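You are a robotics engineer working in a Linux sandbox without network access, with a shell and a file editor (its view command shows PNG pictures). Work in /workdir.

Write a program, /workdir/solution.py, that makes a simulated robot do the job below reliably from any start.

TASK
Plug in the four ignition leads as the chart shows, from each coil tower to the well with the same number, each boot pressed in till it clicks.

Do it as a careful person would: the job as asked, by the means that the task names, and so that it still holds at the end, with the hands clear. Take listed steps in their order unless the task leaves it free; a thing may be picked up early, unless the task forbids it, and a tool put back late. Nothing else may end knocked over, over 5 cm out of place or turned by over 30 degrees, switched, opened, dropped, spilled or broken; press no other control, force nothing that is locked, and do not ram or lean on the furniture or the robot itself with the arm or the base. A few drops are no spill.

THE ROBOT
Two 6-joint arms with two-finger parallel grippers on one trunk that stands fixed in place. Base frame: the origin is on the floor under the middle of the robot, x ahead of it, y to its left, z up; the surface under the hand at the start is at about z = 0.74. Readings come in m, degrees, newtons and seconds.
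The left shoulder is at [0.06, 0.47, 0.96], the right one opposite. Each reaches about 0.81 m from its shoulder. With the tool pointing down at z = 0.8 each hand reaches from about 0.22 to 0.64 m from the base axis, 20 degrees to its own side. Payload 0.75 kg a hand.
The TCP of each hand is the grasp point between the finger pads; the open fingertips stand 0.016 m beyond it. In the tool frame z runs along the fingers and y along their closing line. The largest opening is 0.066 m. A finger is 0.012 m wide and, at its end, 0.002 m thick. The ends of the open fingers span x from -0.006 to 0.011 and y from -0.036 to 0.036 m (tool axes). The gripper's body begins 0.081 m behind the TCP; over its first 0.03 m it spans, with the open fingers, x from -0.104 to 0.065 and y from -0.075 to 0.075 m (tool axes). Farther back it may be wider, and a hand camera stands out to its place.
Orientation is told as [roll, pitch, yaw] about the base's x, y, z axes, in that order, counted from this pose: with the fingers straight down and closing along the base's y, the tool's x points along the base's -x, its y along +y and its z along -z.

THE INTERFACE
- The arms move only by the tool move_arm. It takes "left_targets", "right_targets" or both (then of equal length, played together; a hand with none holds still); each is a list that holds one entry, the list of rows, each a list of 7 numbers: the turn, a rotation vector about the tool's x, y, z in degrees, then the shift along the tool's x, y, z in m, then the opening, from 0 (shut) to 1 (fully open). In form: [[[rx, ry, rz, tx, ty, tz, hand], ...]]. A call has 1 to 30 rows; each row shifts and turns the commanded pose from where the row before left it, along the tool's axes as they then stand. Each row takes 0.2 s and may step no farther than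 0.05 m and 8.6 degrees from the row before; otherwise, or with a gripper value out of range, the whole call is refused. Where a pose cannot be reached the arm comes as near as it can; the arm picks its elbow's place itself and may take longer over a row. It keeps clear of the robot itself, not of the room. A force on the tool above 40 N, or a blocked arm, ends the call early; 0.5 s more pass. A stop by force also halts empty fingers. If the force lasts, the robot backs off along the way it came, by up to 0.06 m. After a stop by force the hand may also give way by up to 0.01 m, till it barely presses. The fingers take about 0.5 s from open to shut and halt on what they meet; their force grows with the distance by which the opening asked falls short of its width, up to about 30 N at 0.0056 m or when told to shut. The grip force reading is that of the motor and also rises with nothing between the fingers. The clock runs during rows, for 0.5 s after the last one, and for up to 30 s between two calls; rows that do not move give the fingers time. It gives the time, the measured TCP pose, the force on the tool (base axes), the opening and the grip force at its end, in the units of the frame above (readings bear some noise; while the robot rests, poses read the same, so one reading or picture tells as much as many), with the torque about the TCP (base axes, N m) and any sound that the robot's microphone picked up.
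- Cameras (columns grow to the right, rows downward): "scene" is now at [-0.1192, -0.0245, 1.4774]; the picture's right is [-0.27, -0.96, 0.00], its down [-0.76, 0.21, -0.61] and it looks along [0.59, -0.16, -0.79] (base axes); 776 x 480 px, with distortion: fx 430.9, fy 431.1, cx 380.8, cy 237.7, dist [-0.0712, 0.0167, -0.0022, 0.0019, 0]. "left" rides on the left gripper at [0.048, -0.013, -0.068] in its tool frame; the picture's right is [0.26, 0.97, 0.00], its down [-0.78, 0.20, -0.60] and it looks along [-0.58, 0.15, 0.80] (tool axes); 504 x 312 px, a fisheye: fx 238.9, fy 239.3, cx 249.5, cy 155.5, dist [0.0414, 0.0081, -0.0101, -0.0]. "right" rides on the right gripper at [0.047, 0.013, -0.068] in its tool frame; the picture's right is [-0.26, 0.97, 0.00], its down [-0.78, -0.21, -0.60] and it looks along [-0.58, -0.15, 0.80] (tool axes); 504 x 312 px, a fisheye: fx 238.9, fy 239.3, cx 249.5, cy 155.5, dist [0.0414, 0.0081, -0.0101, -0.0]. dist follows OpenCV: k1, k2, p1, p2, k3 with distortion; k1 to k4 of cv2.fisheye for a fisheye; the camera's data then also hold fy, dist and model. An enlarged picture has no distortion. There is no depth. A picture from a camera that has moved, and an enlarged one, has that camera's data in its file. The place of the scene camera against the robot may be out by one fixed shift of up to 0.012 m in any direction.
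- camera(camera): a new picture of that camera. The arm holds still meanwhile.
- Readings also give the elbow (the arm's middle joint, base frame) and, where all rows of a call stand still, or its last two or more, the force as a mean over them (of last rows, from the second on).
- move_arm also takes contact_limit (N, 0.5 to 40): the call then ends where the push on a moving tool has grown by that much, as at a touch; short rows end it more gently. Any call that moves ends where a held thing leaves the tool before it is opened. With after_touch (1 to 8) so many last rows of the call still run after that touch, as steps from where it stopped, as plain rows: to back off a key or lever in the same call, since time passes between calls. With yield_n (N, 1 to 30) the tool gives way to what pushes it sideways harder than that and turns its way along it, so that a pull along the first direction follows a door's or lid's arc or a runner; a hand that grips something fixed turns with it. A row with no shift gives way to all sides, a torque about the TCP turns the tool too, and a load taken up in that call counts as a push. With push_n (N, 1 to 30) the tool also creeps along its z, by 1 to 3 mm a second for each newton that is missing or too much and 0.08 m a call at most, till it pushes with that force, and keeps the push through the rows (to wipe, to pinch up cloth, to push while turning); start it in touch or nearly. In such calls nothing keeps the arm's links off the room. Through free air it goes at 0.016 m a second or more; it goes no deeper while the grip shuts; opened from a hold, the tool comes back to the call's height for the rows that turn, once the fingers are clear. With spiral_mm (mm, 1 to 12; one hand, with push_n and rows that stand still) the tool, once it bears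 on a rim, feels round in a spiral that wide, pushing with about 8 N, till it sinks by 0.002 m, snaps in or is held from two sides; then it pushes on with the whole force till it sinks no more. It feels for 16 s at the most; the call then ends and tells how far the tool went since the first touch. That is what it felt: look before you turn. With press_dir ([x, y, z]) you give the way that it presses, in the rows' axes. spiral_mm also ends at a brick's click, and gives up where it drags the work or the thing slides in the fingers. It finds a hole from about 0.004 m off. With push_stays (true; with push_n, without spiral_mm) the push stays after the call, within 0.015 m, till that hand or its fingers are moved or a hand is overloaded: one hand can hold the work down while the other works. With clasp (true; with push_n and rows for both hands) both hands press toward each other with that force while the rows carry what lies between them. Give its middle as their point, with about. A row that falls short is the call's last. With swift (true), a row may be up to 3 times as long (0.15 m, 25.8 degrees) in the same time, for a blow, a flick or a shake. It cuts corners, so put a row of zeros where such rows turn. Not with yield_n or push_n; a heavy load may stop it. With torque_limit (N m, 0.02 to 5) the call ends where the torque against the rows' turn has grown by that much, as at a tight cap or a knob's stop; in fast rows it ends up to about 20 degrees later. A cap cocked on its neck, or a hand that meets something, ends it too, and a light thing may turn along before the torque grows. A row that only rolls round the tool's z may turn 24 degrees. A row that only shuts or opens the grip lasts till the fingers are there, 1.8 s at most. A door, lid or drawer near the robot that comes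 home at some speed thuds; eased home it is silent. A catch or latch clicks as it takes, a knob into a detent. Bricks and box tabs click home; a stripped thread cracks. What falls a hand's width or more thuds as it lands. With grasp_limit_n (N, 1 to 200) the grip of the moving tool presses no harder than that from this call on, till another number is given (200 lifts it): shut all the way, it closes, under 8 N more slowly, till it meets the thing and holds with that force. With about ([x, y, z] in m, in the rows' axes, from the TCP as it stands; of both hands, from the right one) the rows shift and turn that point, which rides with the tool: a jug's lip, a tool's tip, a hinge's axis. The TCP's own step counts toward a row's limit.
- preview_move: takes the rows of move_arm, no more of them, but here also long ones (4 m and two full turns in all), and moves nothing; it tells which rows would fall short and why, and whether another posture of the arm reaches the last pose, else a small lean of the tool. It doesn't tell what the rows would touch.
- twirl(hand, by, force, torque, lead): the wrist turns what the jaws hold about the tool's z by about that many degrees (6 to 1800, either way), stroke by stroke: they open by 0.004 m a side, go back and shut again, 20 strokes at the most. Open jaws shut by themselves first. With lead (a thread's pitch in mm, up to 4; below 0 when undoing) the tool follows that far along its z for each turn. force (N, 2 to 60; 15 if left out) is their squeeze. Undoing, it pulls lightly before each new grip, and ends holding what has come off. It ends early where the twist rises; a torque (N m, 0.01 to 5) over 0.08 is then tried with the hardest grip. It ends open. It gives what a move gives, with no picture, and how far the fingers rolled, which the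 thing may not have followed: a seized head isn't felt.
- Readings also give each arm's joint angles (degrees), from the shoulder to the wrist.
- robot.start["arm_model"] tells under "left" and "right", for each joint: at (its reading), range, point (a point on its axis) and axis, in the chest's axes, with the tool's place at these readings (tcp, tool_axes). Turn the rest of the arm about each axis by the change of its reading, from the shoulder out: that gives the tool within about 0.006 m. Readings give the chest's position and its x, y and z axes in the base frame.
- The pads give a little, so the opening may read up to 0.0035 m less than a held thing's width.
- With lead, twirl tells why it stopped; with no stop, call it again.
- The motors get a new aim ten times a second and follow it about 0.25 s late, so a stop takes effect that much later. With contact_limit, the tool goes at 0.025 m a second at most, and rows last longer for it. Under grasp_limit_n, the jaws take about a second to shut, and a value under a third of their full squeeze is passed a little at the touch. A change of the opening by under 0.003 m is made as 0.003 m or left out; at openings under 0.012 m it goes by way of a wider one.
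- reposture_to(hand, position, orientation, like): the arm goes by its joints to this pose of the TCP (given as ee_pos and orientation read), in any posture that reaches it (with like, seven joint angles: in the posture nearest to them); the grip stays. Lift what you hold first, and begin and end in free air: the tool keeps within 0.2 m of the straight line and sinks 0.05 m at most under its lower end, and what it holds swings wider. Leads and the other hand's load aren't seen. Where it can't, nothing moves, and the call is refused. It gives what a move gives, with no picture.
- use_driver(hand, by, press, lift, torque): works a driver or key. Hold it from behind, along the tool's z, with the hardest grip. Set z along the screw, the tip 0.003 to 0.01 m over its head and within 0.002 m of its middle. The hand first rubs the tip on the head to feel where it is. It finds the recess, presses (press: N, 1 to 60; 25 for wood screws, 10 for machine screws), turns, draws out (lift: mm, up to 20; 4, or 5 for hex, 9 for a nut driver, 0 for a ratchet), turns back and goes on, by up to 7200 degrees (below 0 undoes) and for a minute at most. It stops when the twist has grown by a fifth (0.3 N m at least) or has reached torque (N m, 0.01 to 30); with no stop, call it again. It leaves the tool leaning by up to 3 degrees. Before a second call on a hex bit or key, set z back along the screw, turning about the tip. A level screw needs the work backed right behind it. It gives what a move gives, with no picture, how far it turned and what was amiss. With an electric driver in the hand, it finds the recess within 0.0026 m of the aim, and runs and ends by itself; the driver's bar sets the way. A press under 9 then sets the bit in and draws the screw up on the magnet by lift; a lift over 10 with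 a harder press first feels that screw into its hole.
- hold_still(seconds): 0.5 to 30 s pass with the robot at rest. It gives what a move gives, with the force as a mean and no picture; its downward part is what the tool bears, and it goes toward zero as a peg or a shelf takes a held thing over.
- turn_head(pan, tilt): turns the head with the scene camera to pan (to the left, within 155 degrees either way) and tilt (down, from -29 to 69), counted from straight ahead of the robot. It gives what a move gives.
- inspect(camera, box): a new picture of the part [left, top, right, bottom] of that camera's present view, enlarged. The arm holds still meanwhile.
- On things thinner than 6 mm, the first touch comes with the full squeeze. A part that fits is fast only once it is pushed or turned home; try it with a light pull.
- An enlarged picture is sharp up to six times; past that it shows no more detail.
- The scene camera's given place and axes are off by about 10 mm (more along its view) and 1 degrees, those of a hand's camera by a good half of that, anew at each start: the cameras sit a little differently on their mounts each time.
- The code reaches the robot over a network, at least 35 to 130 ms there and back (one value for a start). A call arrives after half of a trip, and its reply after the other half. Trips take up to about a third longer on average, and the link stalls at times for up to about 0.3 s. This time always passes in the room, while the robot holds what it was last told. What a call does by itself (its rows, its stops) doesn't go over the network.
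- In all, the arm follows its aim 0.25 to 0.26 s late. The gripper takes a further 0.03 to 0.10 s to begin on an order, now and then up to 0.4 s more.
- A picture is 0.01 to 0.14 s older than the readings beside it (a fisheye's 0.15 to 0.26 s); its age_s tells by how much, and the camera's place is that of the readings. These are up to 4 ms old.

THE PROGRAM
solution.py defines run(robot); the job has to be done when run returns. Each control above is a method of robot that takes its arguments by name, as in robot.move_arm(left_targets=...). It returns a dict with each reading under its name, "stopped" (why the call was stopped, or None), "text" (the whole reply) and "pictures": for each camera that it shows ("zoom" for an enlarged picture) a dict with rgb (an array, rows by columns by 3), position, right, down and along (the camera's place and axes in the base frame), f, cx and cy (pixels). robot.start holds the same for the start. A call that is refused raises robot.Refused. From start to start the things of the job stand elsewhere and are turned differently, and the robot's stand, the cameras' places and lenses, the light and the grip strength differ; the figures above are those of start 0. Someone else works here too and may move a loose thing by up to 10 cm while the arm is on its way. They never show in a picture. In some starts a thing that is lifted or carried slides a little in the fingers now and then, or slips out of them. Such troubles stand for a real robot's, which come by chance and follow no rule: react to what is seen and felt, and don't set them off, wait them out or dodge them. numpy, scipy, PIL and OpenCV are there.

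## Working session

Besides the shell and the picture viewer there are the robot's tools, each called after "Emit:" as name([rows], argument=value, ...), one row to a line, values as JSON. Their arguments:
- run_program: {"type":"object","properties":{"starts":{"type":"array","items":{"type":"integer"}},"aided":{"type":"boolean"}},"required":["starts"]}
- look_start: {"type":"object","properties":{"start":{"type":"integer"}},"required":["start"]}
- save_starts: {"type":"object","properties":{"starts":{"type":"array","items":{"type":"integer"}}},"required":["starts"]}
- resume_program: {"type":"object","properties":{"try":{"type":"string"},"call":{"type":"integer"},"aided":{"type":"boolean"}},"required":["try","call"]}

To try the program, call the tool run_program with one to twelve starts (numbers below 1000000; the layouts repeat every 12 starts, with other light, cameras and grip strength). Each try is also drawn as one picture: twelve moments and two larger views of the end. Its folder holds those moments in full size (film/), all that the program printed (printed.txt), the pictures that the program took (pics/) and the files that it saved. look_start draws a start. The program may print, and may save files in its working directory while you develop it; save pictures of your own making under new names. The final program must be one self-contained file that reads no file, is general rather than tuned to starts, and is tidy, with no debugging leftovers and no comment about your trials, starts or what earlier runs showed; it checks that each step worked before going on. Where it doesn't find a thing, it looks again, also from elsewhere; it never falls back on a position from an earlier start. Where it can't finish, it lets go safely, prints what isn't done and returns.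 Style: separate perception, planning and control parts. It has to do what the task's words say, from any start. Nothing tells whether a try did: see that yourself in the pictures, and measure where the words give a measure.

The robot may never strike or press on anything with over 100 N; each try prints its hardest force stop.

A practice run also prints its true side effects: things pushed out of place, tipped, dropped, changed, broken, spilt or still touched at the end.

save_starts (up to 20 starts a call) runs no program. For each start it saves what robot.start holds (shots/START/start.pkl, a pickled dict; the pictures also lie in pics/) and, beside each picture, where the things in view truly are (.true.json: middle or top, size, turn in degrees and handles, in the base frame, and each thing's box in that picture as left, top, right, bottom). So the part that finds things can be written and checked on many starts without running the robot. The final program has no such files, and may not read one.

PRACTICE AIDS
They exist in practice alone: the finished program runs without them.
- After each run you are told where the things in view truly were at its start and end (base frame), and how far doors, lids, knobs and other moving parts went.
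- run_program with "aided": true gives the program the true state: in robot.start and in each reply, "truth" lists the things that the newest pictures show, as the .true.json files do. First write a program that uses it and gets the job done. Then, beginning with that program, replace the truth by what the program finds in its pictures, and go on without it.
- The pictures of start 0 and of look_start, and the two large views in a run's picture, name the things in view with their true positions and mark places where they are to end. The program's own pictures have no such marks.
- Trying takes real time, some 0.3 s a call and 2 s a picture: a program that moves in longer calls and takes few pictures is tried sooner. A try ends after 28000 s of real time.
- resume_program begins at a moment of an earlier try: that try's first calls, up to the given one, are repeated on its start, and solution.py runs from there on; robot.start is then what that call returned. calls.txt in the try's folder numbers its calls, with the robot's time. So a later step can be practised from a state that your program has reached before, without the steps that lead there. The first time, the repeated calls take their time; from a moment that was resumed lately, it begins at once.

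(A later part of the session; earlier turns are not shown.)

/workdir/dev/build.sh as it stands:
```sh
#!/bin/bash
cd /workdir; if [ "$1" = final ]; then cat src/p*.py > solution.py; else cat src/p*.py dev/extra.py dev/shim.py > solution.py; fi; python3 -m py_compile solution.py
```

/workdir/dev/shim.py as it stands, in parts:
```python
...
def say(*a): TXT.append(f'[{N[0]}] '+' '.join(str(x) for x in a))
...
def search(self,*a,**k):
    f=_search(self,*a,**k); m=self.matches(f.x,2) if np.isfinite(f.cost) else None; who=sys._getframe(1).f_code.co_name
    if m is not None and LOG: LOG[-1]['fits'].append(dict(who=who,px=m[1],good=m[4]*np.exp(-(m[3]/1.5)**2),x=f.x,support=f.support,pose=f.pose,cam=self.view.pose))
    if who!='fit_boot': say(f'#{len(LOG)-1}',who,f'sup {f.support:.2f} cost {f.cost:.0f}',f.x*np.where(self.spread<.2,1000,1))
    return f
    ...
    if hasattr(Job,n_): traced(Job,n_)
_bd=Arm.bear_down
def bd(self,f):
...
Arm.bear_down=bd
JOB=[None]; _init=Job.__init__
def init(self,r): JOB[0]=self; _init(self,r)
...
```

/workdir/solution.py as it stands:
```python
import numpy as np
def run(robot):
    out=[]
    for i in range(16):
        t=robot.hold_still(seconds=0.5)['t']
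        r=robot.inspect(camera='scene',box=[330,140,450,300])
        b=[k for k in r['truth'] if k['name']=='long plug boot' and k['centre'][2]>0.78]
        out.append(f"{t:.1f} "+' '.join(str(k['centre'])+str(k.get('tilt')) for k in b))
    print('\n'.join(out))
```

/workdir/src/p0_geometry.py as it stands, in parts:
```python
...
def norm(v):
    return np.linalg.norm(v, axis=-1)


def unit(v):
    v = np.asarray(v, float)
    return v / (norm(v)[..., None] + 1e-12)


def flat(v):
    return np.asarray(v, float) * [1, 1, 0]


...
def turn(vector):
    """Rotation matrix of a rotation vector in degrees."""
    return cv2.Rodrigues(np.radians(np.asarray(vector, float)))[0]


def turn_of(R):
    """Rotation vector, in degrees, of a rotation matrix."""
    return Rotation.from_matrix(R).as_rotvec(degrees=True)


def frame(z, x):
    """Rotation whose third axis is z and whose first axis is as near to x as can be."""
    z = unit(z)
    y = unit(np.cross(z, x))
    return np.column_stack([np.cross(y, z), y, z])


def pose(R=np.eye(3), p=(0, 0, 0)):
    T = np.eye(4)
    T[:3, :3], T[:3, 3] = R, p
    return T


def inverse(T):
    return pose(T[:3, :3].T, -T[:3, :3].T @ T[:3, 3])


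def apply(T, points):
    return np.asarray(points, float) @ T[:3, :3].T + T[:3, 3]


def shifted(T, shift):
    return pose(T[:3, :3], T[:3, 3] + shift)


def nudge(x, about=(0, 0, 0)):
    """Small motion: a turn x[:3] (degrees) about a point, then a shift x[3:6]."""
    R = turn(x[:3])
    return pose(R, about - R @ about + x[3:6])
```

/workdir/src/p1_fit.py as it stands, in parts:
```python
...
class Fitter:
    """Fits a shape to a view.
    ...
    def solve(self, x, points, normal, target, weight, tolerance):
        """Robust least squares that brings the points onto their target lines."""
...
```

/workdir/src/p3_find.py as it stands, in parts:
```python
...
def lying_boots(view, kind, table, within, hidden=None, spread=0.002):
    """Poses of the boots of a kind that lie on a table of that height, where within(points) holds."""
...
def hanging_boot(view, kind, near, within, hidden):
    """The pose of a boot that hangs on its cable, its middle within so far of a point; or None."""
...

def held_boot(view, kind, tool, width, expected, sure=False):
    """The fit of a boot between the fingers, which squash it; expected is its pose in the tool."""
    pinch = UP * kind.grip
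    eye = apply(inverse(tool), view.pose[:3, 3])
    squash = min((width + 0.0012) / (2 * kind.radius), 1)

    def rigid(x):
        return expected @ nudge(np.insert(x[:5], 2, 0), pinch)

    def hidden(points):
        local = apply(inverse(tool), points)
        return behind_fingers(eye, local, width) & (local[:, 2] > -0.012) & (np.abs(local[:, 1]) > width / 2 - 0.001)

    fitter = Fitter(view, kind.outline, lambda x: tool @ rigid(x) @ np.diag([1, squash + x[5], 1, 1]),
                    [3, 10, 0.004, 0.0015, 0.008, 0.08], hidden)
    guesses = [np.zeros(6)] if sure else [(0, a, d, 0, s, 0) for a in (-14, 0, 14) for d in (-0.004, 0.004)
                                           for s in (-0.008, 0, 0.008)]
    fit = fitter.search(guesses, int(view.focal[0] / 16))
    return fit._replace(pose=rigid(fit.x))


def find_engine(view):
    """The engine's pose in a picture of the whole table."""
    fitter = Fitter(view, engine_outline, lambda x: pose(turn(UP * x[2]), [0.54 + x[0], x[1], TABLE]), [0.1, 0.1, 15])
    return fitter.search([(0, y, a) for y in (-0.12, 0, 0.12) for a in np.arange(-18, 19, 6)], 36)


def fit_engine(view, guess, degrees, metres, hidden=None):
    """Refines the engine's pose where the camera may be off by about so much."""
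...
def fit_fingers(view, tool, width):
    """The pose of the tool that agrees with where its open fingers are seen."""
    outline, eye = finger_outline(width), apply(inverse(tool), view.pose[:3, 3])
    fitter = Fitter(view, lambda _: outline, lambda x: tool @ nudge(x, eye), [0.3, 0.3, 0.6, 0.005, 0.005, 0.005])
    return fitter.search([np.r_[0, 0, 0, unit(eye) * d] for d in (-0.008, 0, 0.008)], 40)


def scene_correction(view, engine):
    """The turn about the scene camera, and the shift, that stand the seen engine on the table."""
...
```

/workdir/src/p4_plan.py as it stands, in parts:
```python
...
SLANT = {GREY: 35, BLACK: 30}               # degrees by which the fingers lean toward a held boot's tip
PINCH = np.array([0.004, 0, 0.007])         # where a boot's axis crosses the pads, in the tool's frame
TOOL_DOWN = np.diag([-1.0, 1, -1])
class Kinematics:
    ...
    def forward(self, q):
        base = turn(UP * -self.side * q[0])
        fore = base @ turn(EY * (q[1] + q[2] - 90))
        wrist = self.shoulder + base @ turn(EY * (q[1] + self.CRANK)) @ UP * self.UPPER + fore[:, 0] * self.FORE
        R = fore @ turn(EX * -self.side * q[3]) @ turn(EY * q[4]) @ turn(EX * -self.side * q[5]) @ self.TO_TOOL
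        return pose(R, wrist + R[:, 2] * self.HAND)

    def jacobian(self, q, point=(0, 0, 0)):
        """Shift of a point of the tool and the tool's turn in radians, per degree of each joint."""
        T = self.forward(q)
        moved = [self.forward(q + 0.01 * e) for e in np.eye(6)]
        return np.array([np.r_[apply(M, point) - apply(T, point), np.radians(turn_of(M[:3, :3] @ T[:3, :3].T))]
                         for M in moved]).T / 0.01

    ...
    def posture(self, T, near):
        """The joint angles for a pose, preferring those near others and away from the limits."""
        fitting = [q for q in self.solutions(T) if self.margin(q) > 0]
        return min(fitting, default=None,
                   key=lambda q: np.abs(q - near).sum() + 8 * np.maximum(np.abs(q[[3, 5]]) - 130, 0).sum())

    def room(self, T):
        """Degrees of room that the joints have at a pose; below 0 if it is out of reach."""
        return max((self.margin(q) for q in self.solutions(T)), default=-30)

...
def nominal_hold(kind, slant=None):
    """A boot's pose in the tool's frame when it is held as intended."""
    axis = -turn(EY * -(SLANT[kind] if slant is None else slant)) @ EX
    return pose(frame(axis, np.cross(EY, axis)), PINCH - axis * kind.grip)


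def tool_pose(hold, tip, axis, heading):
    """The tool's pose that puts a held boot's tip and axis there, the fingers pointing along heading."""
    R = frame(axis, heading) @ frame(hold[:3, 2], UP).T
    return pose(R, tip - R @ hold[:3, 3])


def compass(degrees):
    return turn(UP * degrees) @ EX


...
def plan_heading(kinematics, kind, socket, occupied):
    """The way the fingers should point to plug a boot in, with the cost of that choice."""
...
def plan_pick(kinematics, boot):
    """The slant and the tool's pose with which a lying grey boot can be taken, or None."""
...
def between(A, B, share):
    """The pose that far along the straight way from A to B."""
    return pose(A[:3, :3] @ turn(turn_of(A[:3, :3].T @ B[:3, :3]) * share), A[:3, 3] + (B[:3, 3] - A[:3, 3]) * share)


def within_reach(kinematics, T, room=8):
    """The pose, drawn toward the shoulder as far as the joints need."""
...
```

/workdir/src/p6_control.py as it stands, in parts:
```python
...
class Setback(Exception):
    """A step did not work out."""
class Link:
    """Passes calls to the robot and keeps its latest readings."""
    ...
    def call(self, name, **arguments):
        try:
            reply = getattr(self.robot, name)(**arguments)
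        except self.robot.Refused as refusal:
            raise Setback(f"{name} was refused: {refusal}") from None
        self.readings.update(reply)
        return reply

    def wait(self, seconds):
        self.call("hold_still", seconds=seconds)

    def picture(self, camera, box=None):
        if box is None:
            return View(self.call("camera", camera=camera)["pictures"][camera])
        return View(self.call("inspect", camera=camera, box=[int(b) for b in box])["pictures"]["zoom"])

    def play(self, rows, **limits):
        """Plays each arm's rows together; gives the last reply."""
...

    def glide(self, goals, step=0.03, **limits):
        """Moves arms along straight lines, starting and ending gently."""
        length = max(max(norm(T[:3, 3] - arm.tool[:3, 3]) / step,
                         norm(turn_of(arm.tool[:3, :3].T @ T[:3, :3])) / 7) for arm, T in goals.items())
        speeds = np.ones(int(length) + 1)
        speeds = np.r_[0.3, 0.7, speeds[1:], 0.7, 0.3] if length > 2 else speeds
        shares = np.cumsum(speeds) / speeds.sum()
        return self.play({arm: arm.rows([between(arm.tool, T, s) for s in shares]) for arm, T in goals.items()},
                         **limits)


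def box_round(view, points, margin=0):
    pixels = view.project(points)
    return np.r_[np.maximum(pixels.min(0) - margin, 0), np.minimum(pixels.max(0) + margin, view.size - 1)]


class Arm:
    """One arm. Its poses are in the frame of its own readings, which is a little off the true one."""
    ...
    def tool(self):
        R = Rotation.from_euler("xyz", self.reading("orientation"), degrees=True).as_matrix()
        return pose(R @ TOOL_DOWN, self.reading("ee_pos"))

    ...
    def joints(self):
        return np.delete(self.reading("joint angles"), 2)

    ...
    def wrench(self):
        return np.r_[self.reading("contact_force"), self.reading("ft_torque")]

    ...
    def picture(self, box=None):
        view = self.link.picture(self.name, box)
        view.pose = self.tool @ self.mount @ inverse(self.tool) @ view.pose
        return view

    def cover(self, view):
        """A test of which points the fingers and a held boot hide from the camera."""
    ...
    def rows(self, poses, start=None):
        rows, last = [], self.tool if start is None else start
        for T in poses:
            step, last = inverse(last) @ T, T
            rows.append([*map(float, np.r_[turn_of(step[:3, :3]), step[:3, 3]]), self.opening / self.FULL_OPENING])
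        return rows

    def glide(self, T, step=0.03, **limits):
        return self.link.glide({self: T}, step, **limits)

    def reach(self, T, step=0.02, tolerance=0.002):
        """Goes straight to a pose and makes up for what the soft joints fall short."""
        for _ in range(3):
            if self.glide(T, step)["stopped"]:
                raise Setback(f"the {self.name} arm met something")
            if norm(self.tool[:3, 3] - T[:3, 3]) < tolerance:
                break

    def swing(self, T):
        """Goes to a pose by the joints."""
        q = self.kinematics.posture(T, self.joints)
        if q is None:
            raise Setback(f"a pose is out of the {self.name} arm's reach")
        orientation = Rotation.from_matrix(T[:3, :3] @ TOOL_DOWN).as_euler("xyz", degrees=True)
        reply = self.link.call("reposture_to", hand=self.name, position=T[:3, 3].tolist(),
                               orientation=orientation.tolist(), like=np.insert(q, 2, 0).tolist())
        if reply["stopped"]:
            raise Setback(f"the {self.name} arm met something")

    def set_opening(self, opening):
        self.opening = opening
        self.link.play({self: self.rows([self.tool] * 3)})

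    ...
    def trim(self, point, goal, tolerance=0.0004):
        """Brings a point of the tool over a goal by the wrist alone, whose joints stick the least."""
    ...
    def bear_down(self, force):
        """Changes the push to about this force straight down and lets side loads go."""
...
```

View /workdir/tmp/a.png

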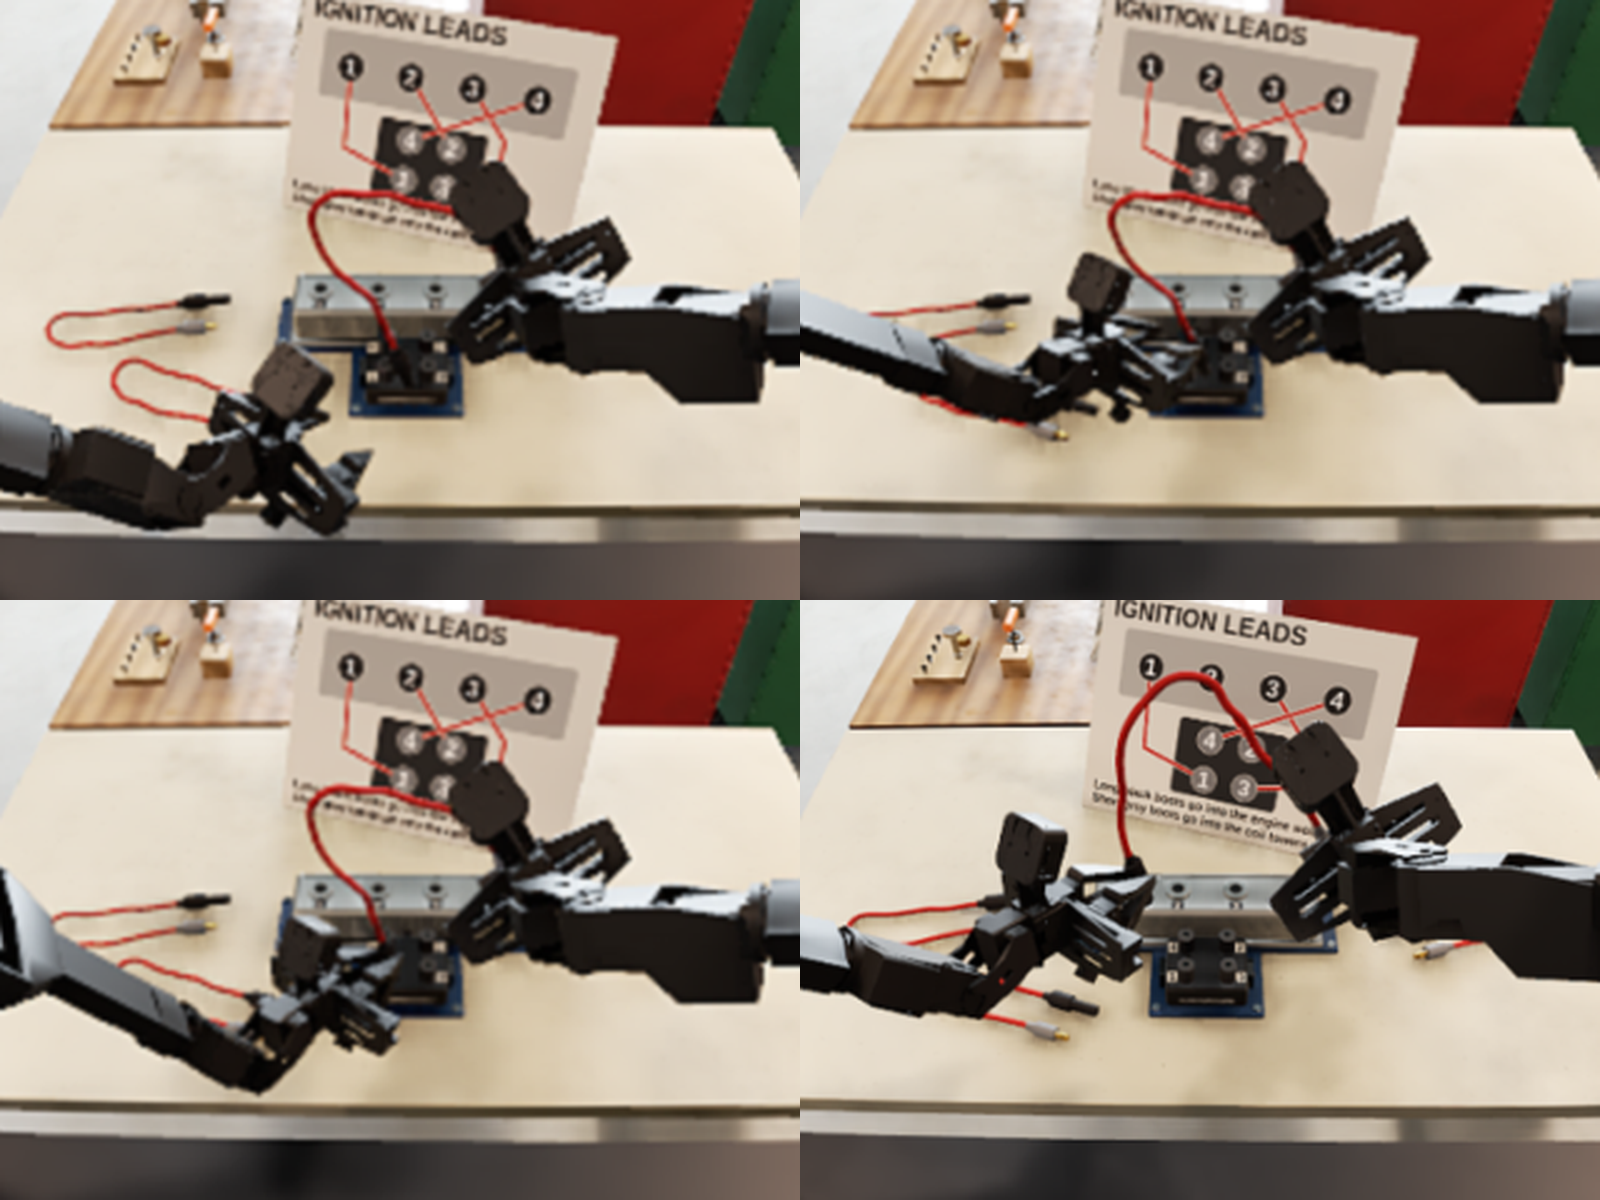

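```bash
cd /workdir && python3 - <<'E'
import re
p='src/p3_find.py'; s=open(p).read()
s=s.replace('''def held_boot(''','''def triangulate(kind, sightings):
    """A boot's pose from (eye, pose) pairs, each of which is least sure along its line of sight."""
    ends = []
    for along in (0, kind.length):
        points = [apply(boot, UP * along) for _, boot in sightings]
        rays = [unit(point - eye) for point, (eye, _) in zip(points, sightings)]
        weights = [np.eye(3) - 0.997 * np.outer(ray, ray) for ray in rays]
        ends.append(np.linalg.solve(sum(weights), sum(w @ point for w, point in zip(weights, points))))
    axis = unit(ends[1] - ends[0])
    return pose(frame(axis, EX), (ends[0] + ends[1] - axis * kind.length) / 2)


def held_boot(''')
open(p,'w').write(s)

p='src/p4_plan.py'; s=open(p).read()
s=s.replace('''    def room(self, T):''','''    def route(self, start, goal, share):
        """A pose between two postures: the tool goes straight while the wrist's joints turn evenly."""
        q = start + (goal - start) * share
        bend = (start[4] + goal[4]) / 2
        least = max(abs(bend) * np.cos(np.radians(goal[3] - start[3]) / 2), min(abs(bend), 22))
        q[4] -= (bend - np.sign(bend) * least) * np.sin(np.pi * share)
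        place = between(self.forward(start), self.forward(goal), share)[:3, 3]
        for _ in range(4):
            J = self.jacobian(q)[:3, :3]
            q[:3] += np.linalg.solve(J.T @ J + 1e-7 * np.eye(3), J.T @ (place - self.forward(q)[:3, 3]))
        return self.forward(q)

    def room(self, T):''')
s=s.replace('''def tool_pose(''','''def hold_errors(kind, hold):
    """How a hold differs from the intended one: in slant, along the boot and along the fingers."""
    axis, offset = hold[:3, 2], PINCH - hold[:3, 3]
    return (np.degrees(np.arcsin(-axis[2])) - SLANT[kind], offset @ axis - kind.grip,
            offset @ unit(np.cross(axis, EY)))


def tool_pose(''')
open(p,'w').write(s)

p='src/p6_control.py'; s=open(p).read()
a=s.index('    def glide(self, goals'); b=s.index('def box_round')
s=s[:a]+'''    def follow(self, paths, step, **limits):
        """Moves arms together along paths, functions from 0..1 to poses, starting and ending gently."""
        length = 0
        for path in paths.values():
            poses = [path(s) for s in np.linspace(0, 1, 13)]
            steps = [inverse(A) @ B for A, B in zip(poses, poses[1:])]
            length = max(length, *(12 * max(norm(S[:3, 3]) / step, norm(turn_of(S[:3, :3])) / 7) for S in steps))
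        speeds = np.ones(int(length) + 1)
        speeds = np.r_[0.25, 0.5, 0.75, speeds[1:], 0.75, 0.5, 0.25] if length > 2 else speeds
        shares = np.cumsum(speeds) / speeds.sum()
        return self.play({arm: arm.rows([path(s) for s in shares], path(0)) for arm, path in paths.items()}, **limits)

    def travel(self, goals, step=0.035):
        """Takes arms through free air to their goals."""
        reply = self.follow({arm: arm.route(T) for arm, T in goals.items()}, step)
        for arm, T in goals.items():
            if reply["stopped"] or norm(arm.tool[:3, 3] - T[:3, 3]) > 0.04:
                raise Setback(f"the {arm.name} arm was held up on its way")


'''+s[b:]
s=s.replace('''        return self.link.glide({self: T}, step, **limits)
''','''        start = self.tool
        return self.link.follow({self: lambda share: between(start, T, share)}, step, **limits)
''')
a=s.index('    def swing(self, T):'); b=s.index('    def set_opening')
s=s[:a]+'''    def route(self, T):
        start, goal = self.joints, self.kinematics.posture(T, self.joints)
        if goal is None:
            raise Setback(f"a pose is out of the {self.name} arm's reach")
        return lambda share: self.kinematics.route(start, goal, share)

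    def travel(self, T, step=0.035):
        self.link.travel({self: T}, step)

'''+s[b:]
open(p,'w').write(s)
E
cat > src/p7_job.py <<'E'
# ======================================================================================
# Control: the job
# ======================================================================================

class Job:
    def __init__(self, robot):
        self.link = Link(robot)
        self.arms = {side: Arm(self.link, side) for side in (1, -1)}
        self.overview = self.engine = self.scene_fix = None
        self.occupied = []

    # ---- looking ---------------------------------------------------------------------

    def park(self, *arms):
        self.link.travel({arm: pose(TOOL_DOWN, [0.28, 0.38 * arm.side, 1.10]) for arm in arms}, 0.045)

    def prepare(self):
        self.park(*self.arms.values())
        self.link.call("turn_head", pan=0, tilt=50)
        for arm in self.arms.values():
            fit = fit_fingers(arm.picture(), arm.tool, arm.width)
            arm.mount = inverse(fit.pose) @ arm.tool
        self.overview = self.link.picture("scene")
        rough = find_engine(self.overview).pose
        view = self.link.picture("scene", box_round(self.overview, apply(rough, PLATE), 25))
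        engine = fit_engine(view, rough, 1, 0.01).pose
        self.scene_fix = scene_correction(view, engine)
        self.engine = self.scene_fix @ engine

    def scene(self, points, margin=0):
        view = self.link.picture("scene", box_round(self.overview, apply(inverse(self.scene_fix), points), margin))
        view.pose = self.scene_fix @ view.pose
        return view

    def loose_leads(self, side):
        middle = self.engine[1, 3]
        view = self.scene([(x, middle + side * y, TABLE) for x in (0.24, 0.72) for y in (-0.02, 0.56)])
        return lying_boots(view, GREY, TABLE, lambda p: (p[:, 0] > 0.2) & (p[:, 0] < 0.75) & (abs(p[:, 1]) < 0.7))

    def measure_hold(self, arm, sure=False):
        view = arm.picture()
        fit = held_boot(view, arm.kind, arm.tool, arm.width, arm.hold, sure)
        if fit.support < 0.3:
            raise Setback(f"the {arm.kind.name} boot is not seen in the hand")
        arm.hold = fit.pose
        return view

    # ---- taking a lead ---------------------------------------------------------------

    def grip(self, arm, kind, hold):
        arm.set_opening(0)
        if not 0.45 < arm.width / (2 * kind.radius) < 0.8:
            raise Setback(f"the fingers did not close on the {kind.name} boot")
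        arm.kind, arm.hold = kind, hold
        self.measure_hold(arm)

    def pick(self, arm, boot):
        arm.opening = 0.04
        slant, grasp = plan_pick(arm.kinematics, boot)
        arm.travel(within_reach(arm.kinematics, shifted(grasp, UP * 0.22)))
        height = 0.08
        for _ in range(6):
            arm.reach(shifted(grasp, UP * height), tolerance=0.004)
            view = arm.picture()
            seen = lying_boots(view, GREY, boot[2, 3] - GREY.radius, lambda p: norm(p - boot[:3, 3]) < 0.2,
                               arm.cover(view), 0.01)
            if not seen:
                raise Setback("the grey boot is not where it was")
            boot, before = min(seen, key=lambda b: norm(b[:3, 3] - boot[:3, 3])), boot
            slant, grasp = plan_pick(arm.kinematics, boot)
            off = norm(flat(boot[:3, 3] - before[:3, 3]))
            if height < 0.05 and off < 0.012:
                break
            height = 0.025 if off < 0.04 else 0.08
        arm.opening = 0.03
        arm.reach(shifted(grasp, UP * 0.016), 0.01)
        arm.glide(shifted(grasp, UP * -0.004), 0.002, contact_limit=5)
        self.grip(arm, GREY, nominal_hold(GREY, slant))
        arm.glide(shifted(arm.tool, UP * 0.08))
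        arm.glide(within_reach(arm.kinematics, shifted(arm.tool, UP * 0.2)))

    def present(self, arm):
        side, x = arm.side, self.engine[0, 3] - 0.16
        for at, lean in (((x + 0.02, side * 0.26, 1.03), 20), ((x, side * 0.08, 1.01), 10)):
            heading = compass(-side * 25)
            axis = turn(heading * side * lean) @ UP
            arm.travel(tool_pose(arm.hold, at - axis * arm.kind.grip, axis, heading))
        return arm.tool[:3, 3] + np.cross(heading, UP) * side * 0.08 - UP * 0.135

    def take_over(self, arm, kind, near):
        hold = nominal_hold(kind)

        def stand(boot, degrees, back):
            heading = compass(-arm.side * degrees)
            grasp = tool_pose(hold, boot[:3, 3], boot[:3, 2], heading)
            return shifted(grasp, -unit(grasp[:3, 2] + heading) * back)

        arm.opening = 0.055
        boot, sightings = pose(np.eye(3), near - UP * kind.length / 2), []
        arm.travel(shifted(stand(boot, 70, 0.11), EY * arm.side * 0.06 + UP * 0.08))
        for degrees, back, within in ((70, 0.11, 0.08), (38, 0.075, 0.03)):
            arm.travel(stand(pose(np.eye(3), boot[:3, 3]), degrees, back))
            self.link.wait(0.5)
            view = arm.picture()
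            boot = hanging_boot(view, kind, apply(boot, UP * kind.length / 2), within, arm.cover(view))
            if boot is None:
                raise Setback(f"the hanging {kind.name} boot is not seen")
            sightings.append((view.pose[:3, 3], boot))
        boot = triangulate(kind, sightings)
        arm.reach(stand(boot, 38, 0.03), 0.015, 0.003)
        view = arm.picture()
        guess = pose(frame(boot[:3, 2], view.pose[:3, 2]), boot[:3, 3])
        fitter = Fitter(view, kind.outline, lambda x: guess @ nudge(np.insert(x, 2, 0), UP * kind.length / 2),
                        [4, 1.5, 0.004, 0.006, 0.004], arm.cover(view))
        fit = fitter.search([np.zeros(5)], 30)
        if fit.support < 0.3:
            raise Setback(f"the hanging {kind.name} boot is not seen")
        arm.reach(stand(fit.pose, 38, 0), 0.008)
        self.grip(arm, kind, hold)

    # ---- plugging --------------------------------------------------------------------

    def over(self, arm, socket, heading, back, up, engine=None):
        engine = self.engine if engine is None else engine
        return tool_pose(arm.hold, apply(engine, socket) + UP * up - heading * back, engine[:3, 2], heading)

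    def plug(self, arm, socket, heading):
        engine = self.engine
        for back, up, degrees, metres in ((0.06, 0.05, 3, 0.014), (0.03, 0.015, 0.7, 0.003), (0, 0.005, 0.5, 0.002)):
            arm.reach(self.over(arm, socket, heading, back, up + 0.01 * (back == 0), engine), tolerance=0.003)
            if back == 0:
                arm.glide(shifted(arm.tool, UP * (apply(engine, socket)[2] + up - arm.boot[2, 3])), 0.003)
                arm.trim(arm.hold[:3, 3], apply(engine, socket))
            view = self.measure_hold(arm, back < 0.05)
            fit = fit_engine(view, engine, degrees, metres, arm.cover(view))
            if fit.support < 0.3:
                raise Setback("the engine is not made out")
            engine = fit.pose
        hole = apply(engine, socket)
        for _ in range(12):
            arm.trim(arm.hold[:3, 3], hole)
            arm.glide(shifted(arm.tool, UP * -0.002), 0.001)
            self.note(arm, hole)
            if arm.boot[2, 3] < hole[2] - 0.003 or arm.wrench[2] > 7:
                break
        arm.picture()
        for _ in range(25):
            reply = arm.bear_down(min(arm.wrench[2] + 4, 32))
            self.note(arm, hole)
            if "snap" in str(reply.get("heard")) or arm.wrench[2] > 30:
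                break
        else:
            raise Setback("no snap")
        arm.picture()
        if "snap" not in str(reply.get("heard")):
            raise Setback("no snap")
        for _ in range(2):
            arm.bear_down(0)
        self.occupied.append(apply(self.engine, socket))
        self.let_go(arm, heading)

    def note(self, arm, hole):
        pass

    def let_go(self, arm, heading):
        arm.set_opening(2 * arm.kind.radius + 0.012)
        arm.kind = arm.hold = None
        arm.glide(shifted(arm.tool, -heading * 0.04 + UP * 0.02), 0.015)
        arm.glide(shifted(arm.tool, -heading * 0.06 + UP * 0.06))
        arm.travel(shifted(arm.tool, UP * 0.1 + EY * arm.side * 0.1))
        self.park(arm)

    def carry(self, taker, holder, well, tower, to_well, to_tower):
        self.link.travel({taker: shifted(taker.tool, UP * 0.12 + EY * taker.side * 0.05),
                          holder: shifted(holder.tool, UP * 0.03 + EY * holder.side * 0.02)})
        waiting = shifted(self.over(holder, tower, to_tower, 0.04, 0.2), EY * holder.side * 0.02)
        self.link.travel({holder: waiting, taker: self.over(taker, well, to_well, 0.06, 0.18)})
        self.link.travel({taker: self.over(taker, well, to_well, 0.06, 0.05), holder: shifted(waiting, UP * -0.09)})

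    def fit_lead(self, well, tower):
        taker = self.arms[1 if well[1] > 0 else -1]
        holder = self.arms[-taker.side]
        boot = min(self.loose_leads(holder.side), key=lambda b: b[0, 3])
        self.pick(holder, boot)
        self.take_over(taker, BLACK, self.present(holder))
        to_well = plan_heading(taker.kinematics, BLACK, apply(self.engine, well), self.occupied)[0]
        to_tower = plan_heading(holder.kinematics, GREY, apply(self.engine, tower),
                                self.occupied + [apply(self.engine, well)])[0]
        self.carry(taker, holder, well, tower, to_well, to_tower)
        self.plug(taker, well, to_well)
        self.plug(holder, tower, to_tower)

    def run(self):
        self.prepare()
        for well, tower in ((1, 1), (2, 3), (3, 0), (0, 2)):
            self.fit_lead(WELLS[well], TOWERS[tower])


def run(robot):
    Job(robot).run()
E
cat > dev/extra.py <<'E'
TRACE=['pick','present','take_over','plug','let_go','fit_lead','carry']
def _note(self,arm,hole): say('   off',(arm.boot[:3,3]-hole)*1000,'F',arm.wrench[:3],'w',arm.width)
Job.note=_note
_travel=Link.travel
def travel(self,goals,*a):
    t=self.readings['t']
    try: _travel(self,goals,*a)
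    finally: say('  travel',*[f"{arm.name} {arm.joints.round()} err {norm(arm.tool[:3,3]-T[:3,3])*1000:.0f}/{norm(turn_of(arm.tool[:3,:3].T@T[:3,:3])):.0f}" for arm,T in goals.items()],f"{self.readings['t']-t:.1f}s")
    if len(goals)==2 and any(a.kind for a in goals): self.picture('scene',[150,60,630,360])
Link.travel=travel
_mh=Job.measure_hold
def mh(self,arm,*a,**k):
    v=_mh(self,arm,*a,**k); say('   hold',np.array(hold_errors(arm.kind,arm.hold))*[1,1000,1000],'w',arm.width); return v
Job.measure_hold=mh
_tri=triangulate
def triangulate(kind,s):
    T=_tri(kind,s); say('   tri',*[f"{apply(b,UP*kind.length/2)*1000} {b[:3,2]*57}" for b in [s[0][1],s[1][1],T]]); return T
E
python3 - <<'E'
p='/workdir/dev/shim.py'; s=open(p).read()
a=s.index('_bd=Arm.bear_down'); b=s.index('JOB=[None]')
s=s[:a]+s[b:]
open(p,'w').write(s)
E
bash dev/build.sh
```

```text
(no output)
```

Emit:
run_program(starts=[9], aided=true)

```text
start 9: the program ran to its end; ended at 194 s after 151 calls; force stops 0; side effects: ig lead tower is still touched; picture: runs/018_start9/film.png
truly, at the start (base frame, m): ignition lead middle [0.511, 0.388, 0.745]; long plug boot middle [0.549, 0.268, 0.75], turned 6.0 degrees; short coil boot middle [0.505, 0.27, 0.749], turned 16.0 degrees; ignition lead middle [0.406, 0.285, 0.745]; long plug boot middle [0.387, 0.161, 0.75], turned -21.0 degrees; short coil boot middle [0.348, 0.183, 0.749], turned -11.0 degrees; ignition lead middle [0.351, -0.298, 0.745]; long plug boot middle [0.406, -0.185, 0.75], turned -17.0 degrees; short coil boot middle [0.362, -0.181, 0.749], turned -8.0 degrees; ignition lead middle [0.528, -0.385, 0.745]; long plug boot middle [0.509, -0.26, 0.75], turned 17.0 degrees; short coil boot middle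 [0.47, -0.283, 0.749], turned 27.0 degrees
truly, at the end (base frame, m): ignition lead middle [0.511, 0.388, 0.745]; long plug boot middle [0.549, 0.268, 0.75], turned 6.0 degrees; short coil boot middle [0.505, 0.27, 0.749], turned 16.0 degrees; ignition lead middle [0.406, 0.285, 0.745]; long plug boot middle [0.387, 0.161, 0.75], turned -21.0 degrees; short coil boot middle [0.348, 0.183, 0.749], turned -11.0 degrees; ignition lead middle [0.487, 0.004, 0.936]; long plug boot middle [0.513, 0.035, 0.817], turned -16.0 degrees; short coil boot middle [0.447, -0.023, 0.82], turned 61.0 degrees; ignition lead middle [0.528, -0.385, 0.745]; long plug boot middle [0.509, -0.26, 0.75], turned 17.0 degrees; short coil boot middle [0.47, -0.283, 0.749], turned 27.0 degrees; ignition chart middle [0.775, -0.043, 0.873], turned -109.0 degrees
EXC Setback('no snap')
```

```bash
cd /workdir && cut -c1-220 runs/018_start9/trace.txt | grep -v '^ \|^$' ; python3 dev/show.py 018 4 480 7:
```

```text
[1]   travel left [ 22. -23. 105.   1.  97.  22.] err 2/1 right [ 22. -23. 105.   0.  98.  22.] err 1/1 3.1s
[3] #0 fit_fingers sup 0.74 cost -46 [-0.3 -0.   0.3  0.1  3.7 -5.4]
[4] #1 fit_fingers sup 0.63 cost -37 [-0.1 -0.1  1.2 -1.6  0.4  8.6]
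[5] #2 find_engine sup 0.59 cost -290 [  1.  -24.7  -0.2]
[6] #3 fit_engine sup 0.76 cost -370 [ -0.7  -0.7  -0.6 -25.6  13.7  10.8]
[6] > fit_lead t 4.3
[7] > pick right t 4.3
[8]   travel right [ 30.  -5. 120.  34.  43. 116.] err 4/1 10.4s
[16] move_arm ["stopped in row 9 (right hand): the force on the tool changed by as much as was asked; the commanded pose now lies on the row's line, as far along as the tool got"]
[18] #7 held_boot sup 0.56 cost -53 [ -0.7  -1.6   8.2  -3.3   2.7 -18.5]
[18]    hold [ 1.6 -2.4  8.3] w 0.0109
[20] > present right t 32.6
[21]   travel right [ 51. -20. 132. -63.  38.  60.] err 7/1 6.7s
[22]   travel right [ 69.   6. 109. -63.  46.  77.] err 5/1 2.9s
[22] > take_over left t 42.2
[24]   travel left [ 46. -18. 140. -92. -20.  79.] err 5/1 7.7s
[25]   travel left [ 54.   3. 137. -37. -23.  27.] err 4/0 2.2s
[28]   travel left [ 79.  14. 116. -94.  35. 118.] err 3/1 3.7s
[30]    tri [329.5 -34.2 905.6] [ 3.9  5.3 56.6] [323.3 -25.9 891.7] [ 4.3 14.3 55. ] [320.6 -22.2 899.3] [ 0.9 15.3 54.9]
[33] #10 take_over sup 0.72 cost -84 [  0.7   0.8  -1.8   8.3 -11.6]
[37] #11 held_boot sup 0.67 cost -75 [  0.2   0.7  -2.    0.9   3.5 -18.5]
[37]    hold [-0.7 -3.5 -2. ] w 0.0133
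[37] > carry left right t 66.6
[38]   travel left [  68.    4.  119. -110.   25.  134.] err 6/0 right [ 68.   1. 109. -59.  47.  71.] err 5/0 2.9s
[40]   travel right [  33.    6.  102. -126.  -38.  110.] err 5/1 left [  31.   18.   88. -116.  -38.  102.] err 6/1 3.7s
[42]   travel left [ 31.  30.  95. -90. -34.  68.] err 9/1 right [  33.   14.  109. -107.  -30.   87.] err 9/1 2.6s
[43] > plug left t 75.8
[47] #15 held_boot sup 0.70 cost -80 [-0.1  0.4  0.6  0.3  0.6 -0.3]
[47]    hold [-1.2 -4.1 -1.5] w 0.0129
[47] #15 fit_engine sup 0.75 cost -34 [ -1.6   3.5  -2.2 -30.5   3.4   1.1]
[50] #16 held_boot sup 0.71 cost -80 [-0.1  0.1 -0.7 -0.  -0.4  1.8]
[50]    hold [-1.3 -3.6 -2.2] w 0.0129
[50] #16 fit_engine sup 0.65 cost -50 [-0.1 -0.3  0.2  1.9  3.4  0.5]
[55] #17 held_boot sup 0.61 cost -70 [ 0.1 -0.6 -0.3  0.1  0.1 -8.9]
[55]    hold [-0.7 -3.8 -2.4] w 0.0192
[55] #17 fit_engine sup 0.71 cost -49 [0.1 0.  0.  2.  1.1 0.9]
[62]    off [1.3 0.3 2.2] F [-0.9 -0.2  0.1] w 0.0192
[69]    off [-0.7 -0.5  0.9] F [0.1 0.8 0.9] w 0.0192
[76]    off [ 0.1  0.  -1.3] F [ 0.3 -1.2  0.5] w 0.0192
[77]    off [-0.1  0.2 -2.5] F [ 0.4 -0.4  1.1] w 0.0192
[78]    off [-0.1 -0.1 -4.4] F [ 0.6 -0.3  1.8] w 0.0192
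[80]    off [-0.3  0.6 -8.3] F [ 1.  -1.3  1.9] w 0.0192
[81]    off [ -0.4   0.6 -10.3] F [ 0.9 -2.6  4. ] w 0.0192
[82]    off [ -0.6   1.4 -11. ] F [ 2.9 -1.5  9.4] w 0.0192
[83]    off [ -0.4   0.9 -12.4] F [ 2.4 -2.2 11.3] w 0.0192
[84]    off [ -0.5   1.  -12.9] F [ 3.3 -3.3 13.2] w 0.0192
[85]    off [ -0.3   1.1 -14.1] F [ 4.5 -5.6 15.3] w 0.0192
[86]    off [ -0.3   1.5 -15.1] F [ 4.1 -5.9 17.2] w 0.0192
[87]    off [  0.2   0.9 -17.8] F [ 4.7 -7.  18.3] w 0.0192
[88]    off [ -0.1   1.3 -18.6] F [ 5.6 -6.  18.6] w 0.0192
[89]    off [  0.2   0.9 -20.2] F [ 1.7 -3.8 22.1] w 0.0192
[90]    off [ -0.    1.2 -20.9] F [ 5.6 -5.7 22.2] w 0.0192
[91]    off [ -0.1   0.9 -23.3] F [ 4.6 -6.9 24.6] w 0.0192
[92]    off [ -0.2   1.1 -27.5] F [ 7.  -8.8 23.5] w 0.0192
[93]    off [  0.    1.1 -29.8] F [ 8.  -9.6 23.2] w 0.0192
[94] move_arm ['heard: snap']
[94]    off [  0.1   1.2 -31.9] F [ 6.8 -8.1 23.7] w 0.0192
[97] > let_go left t 129.2
[101]   travel left [  16.    4.  114. -108.  -47.   84.] err 3/0 2.7s
[103]   travel left [ 22. -24. 105.   0.  98.  22.] err 4/1 7.7s
[103] > plug right t 145.3
[106] #20 held_boot sup 0.56 cost -55 [ -0.1   3.5   2.8  -1.5   0.9 -28.1]
[106]    hold [-1.9 -4.  10.8] w 0.0112
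[106] #20 fit_engine sup 0.68 cost -163 [ 1.8  2.8  0.1 -4.9 25.1 -1.4]
[110] #21 held_boot sup 0.55 cost -55 [ -0.3   0.9  -0.9  -0.3   0.  -33.7]
[110]    hold [-2.7 -4.1  9.8] w 0.0112
[110] #21 fit_engine sup 0.56 cost -130 [-0.5 -0.3 -0.3  2.4 -1.9 -0. ]
[120] #22 held_boot sup 0.57 cost -54 [  0.1  -0.9   0.7   0.5   0.6 -17.5]
[120]    hold [-1.8 -4.5 10.6] w 0.0164
[120] #22 fit_engine sup 0.56 cost -105 [ 0.2  0.1 -0.  -1.6  1.2  0.6]
[122]    off [-0.4  0.1  2.2] F [0.  0.2 0.8] w 0.0164
[123]    off [-0.3 -0.2 -0.7] F [-0.7 -0.8  0.6] w 0.0164
[124]    off [ 0.2  0.5 -1.4] F [-0.1 -0.3  1.5] w 0.0164
[131]    off [ 0.8  0.7 -2.7] F [0.3 0.3 3.5] w 0.0164
[138]    off [ 0.4  1.  -4.5] F [4.5 5.1 3.3] w 0.0164
[140]    off [ 0.4  0.7 -5.6] F [4.9 5.1 6.2] w 0.0164
[141]    off [ 0.3  0.3 -7.4] F [6.5 6.8 6. ] w 0.0164
[142]    off [ 0.8  0.3 -8.4] F [ 1.3  1.7 10.4] w 0.0164
[143]    off [ 1.   0.3 -8.9] F [-1.9 -0.2 14.4] w 0.0164
[144]    off [ 0.6  0.5 -9.1] F [-0.8  1.3 16.3] w 0.0164
[145]    off [ -0.   -1.  -12.2] F [ 4.8  6.3 17.4] w 0.0164
[146]    off [  0.1  -1.  -13.6] F [ 2.5  3.  19.6] w 0.0164
[147]    off [  0.3  -0.9 -13.6] F [ 2.1  2.8 24.4] w 0.0164
[148]    off [  0.3  -0.9 -13.8] F [ 0.2  0.5 26.5] w 0.0164
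[149]    off [  0.4  -0.9 -13.9] F [-3.2 -4.1 32.2] w 0.0164
[150] ! in plug : no snap
[150] ! in fit_lead : no snap
[150] Traceback (most recent call last):
<run_path>.Setback: no snap
[151] END t 193.5
```

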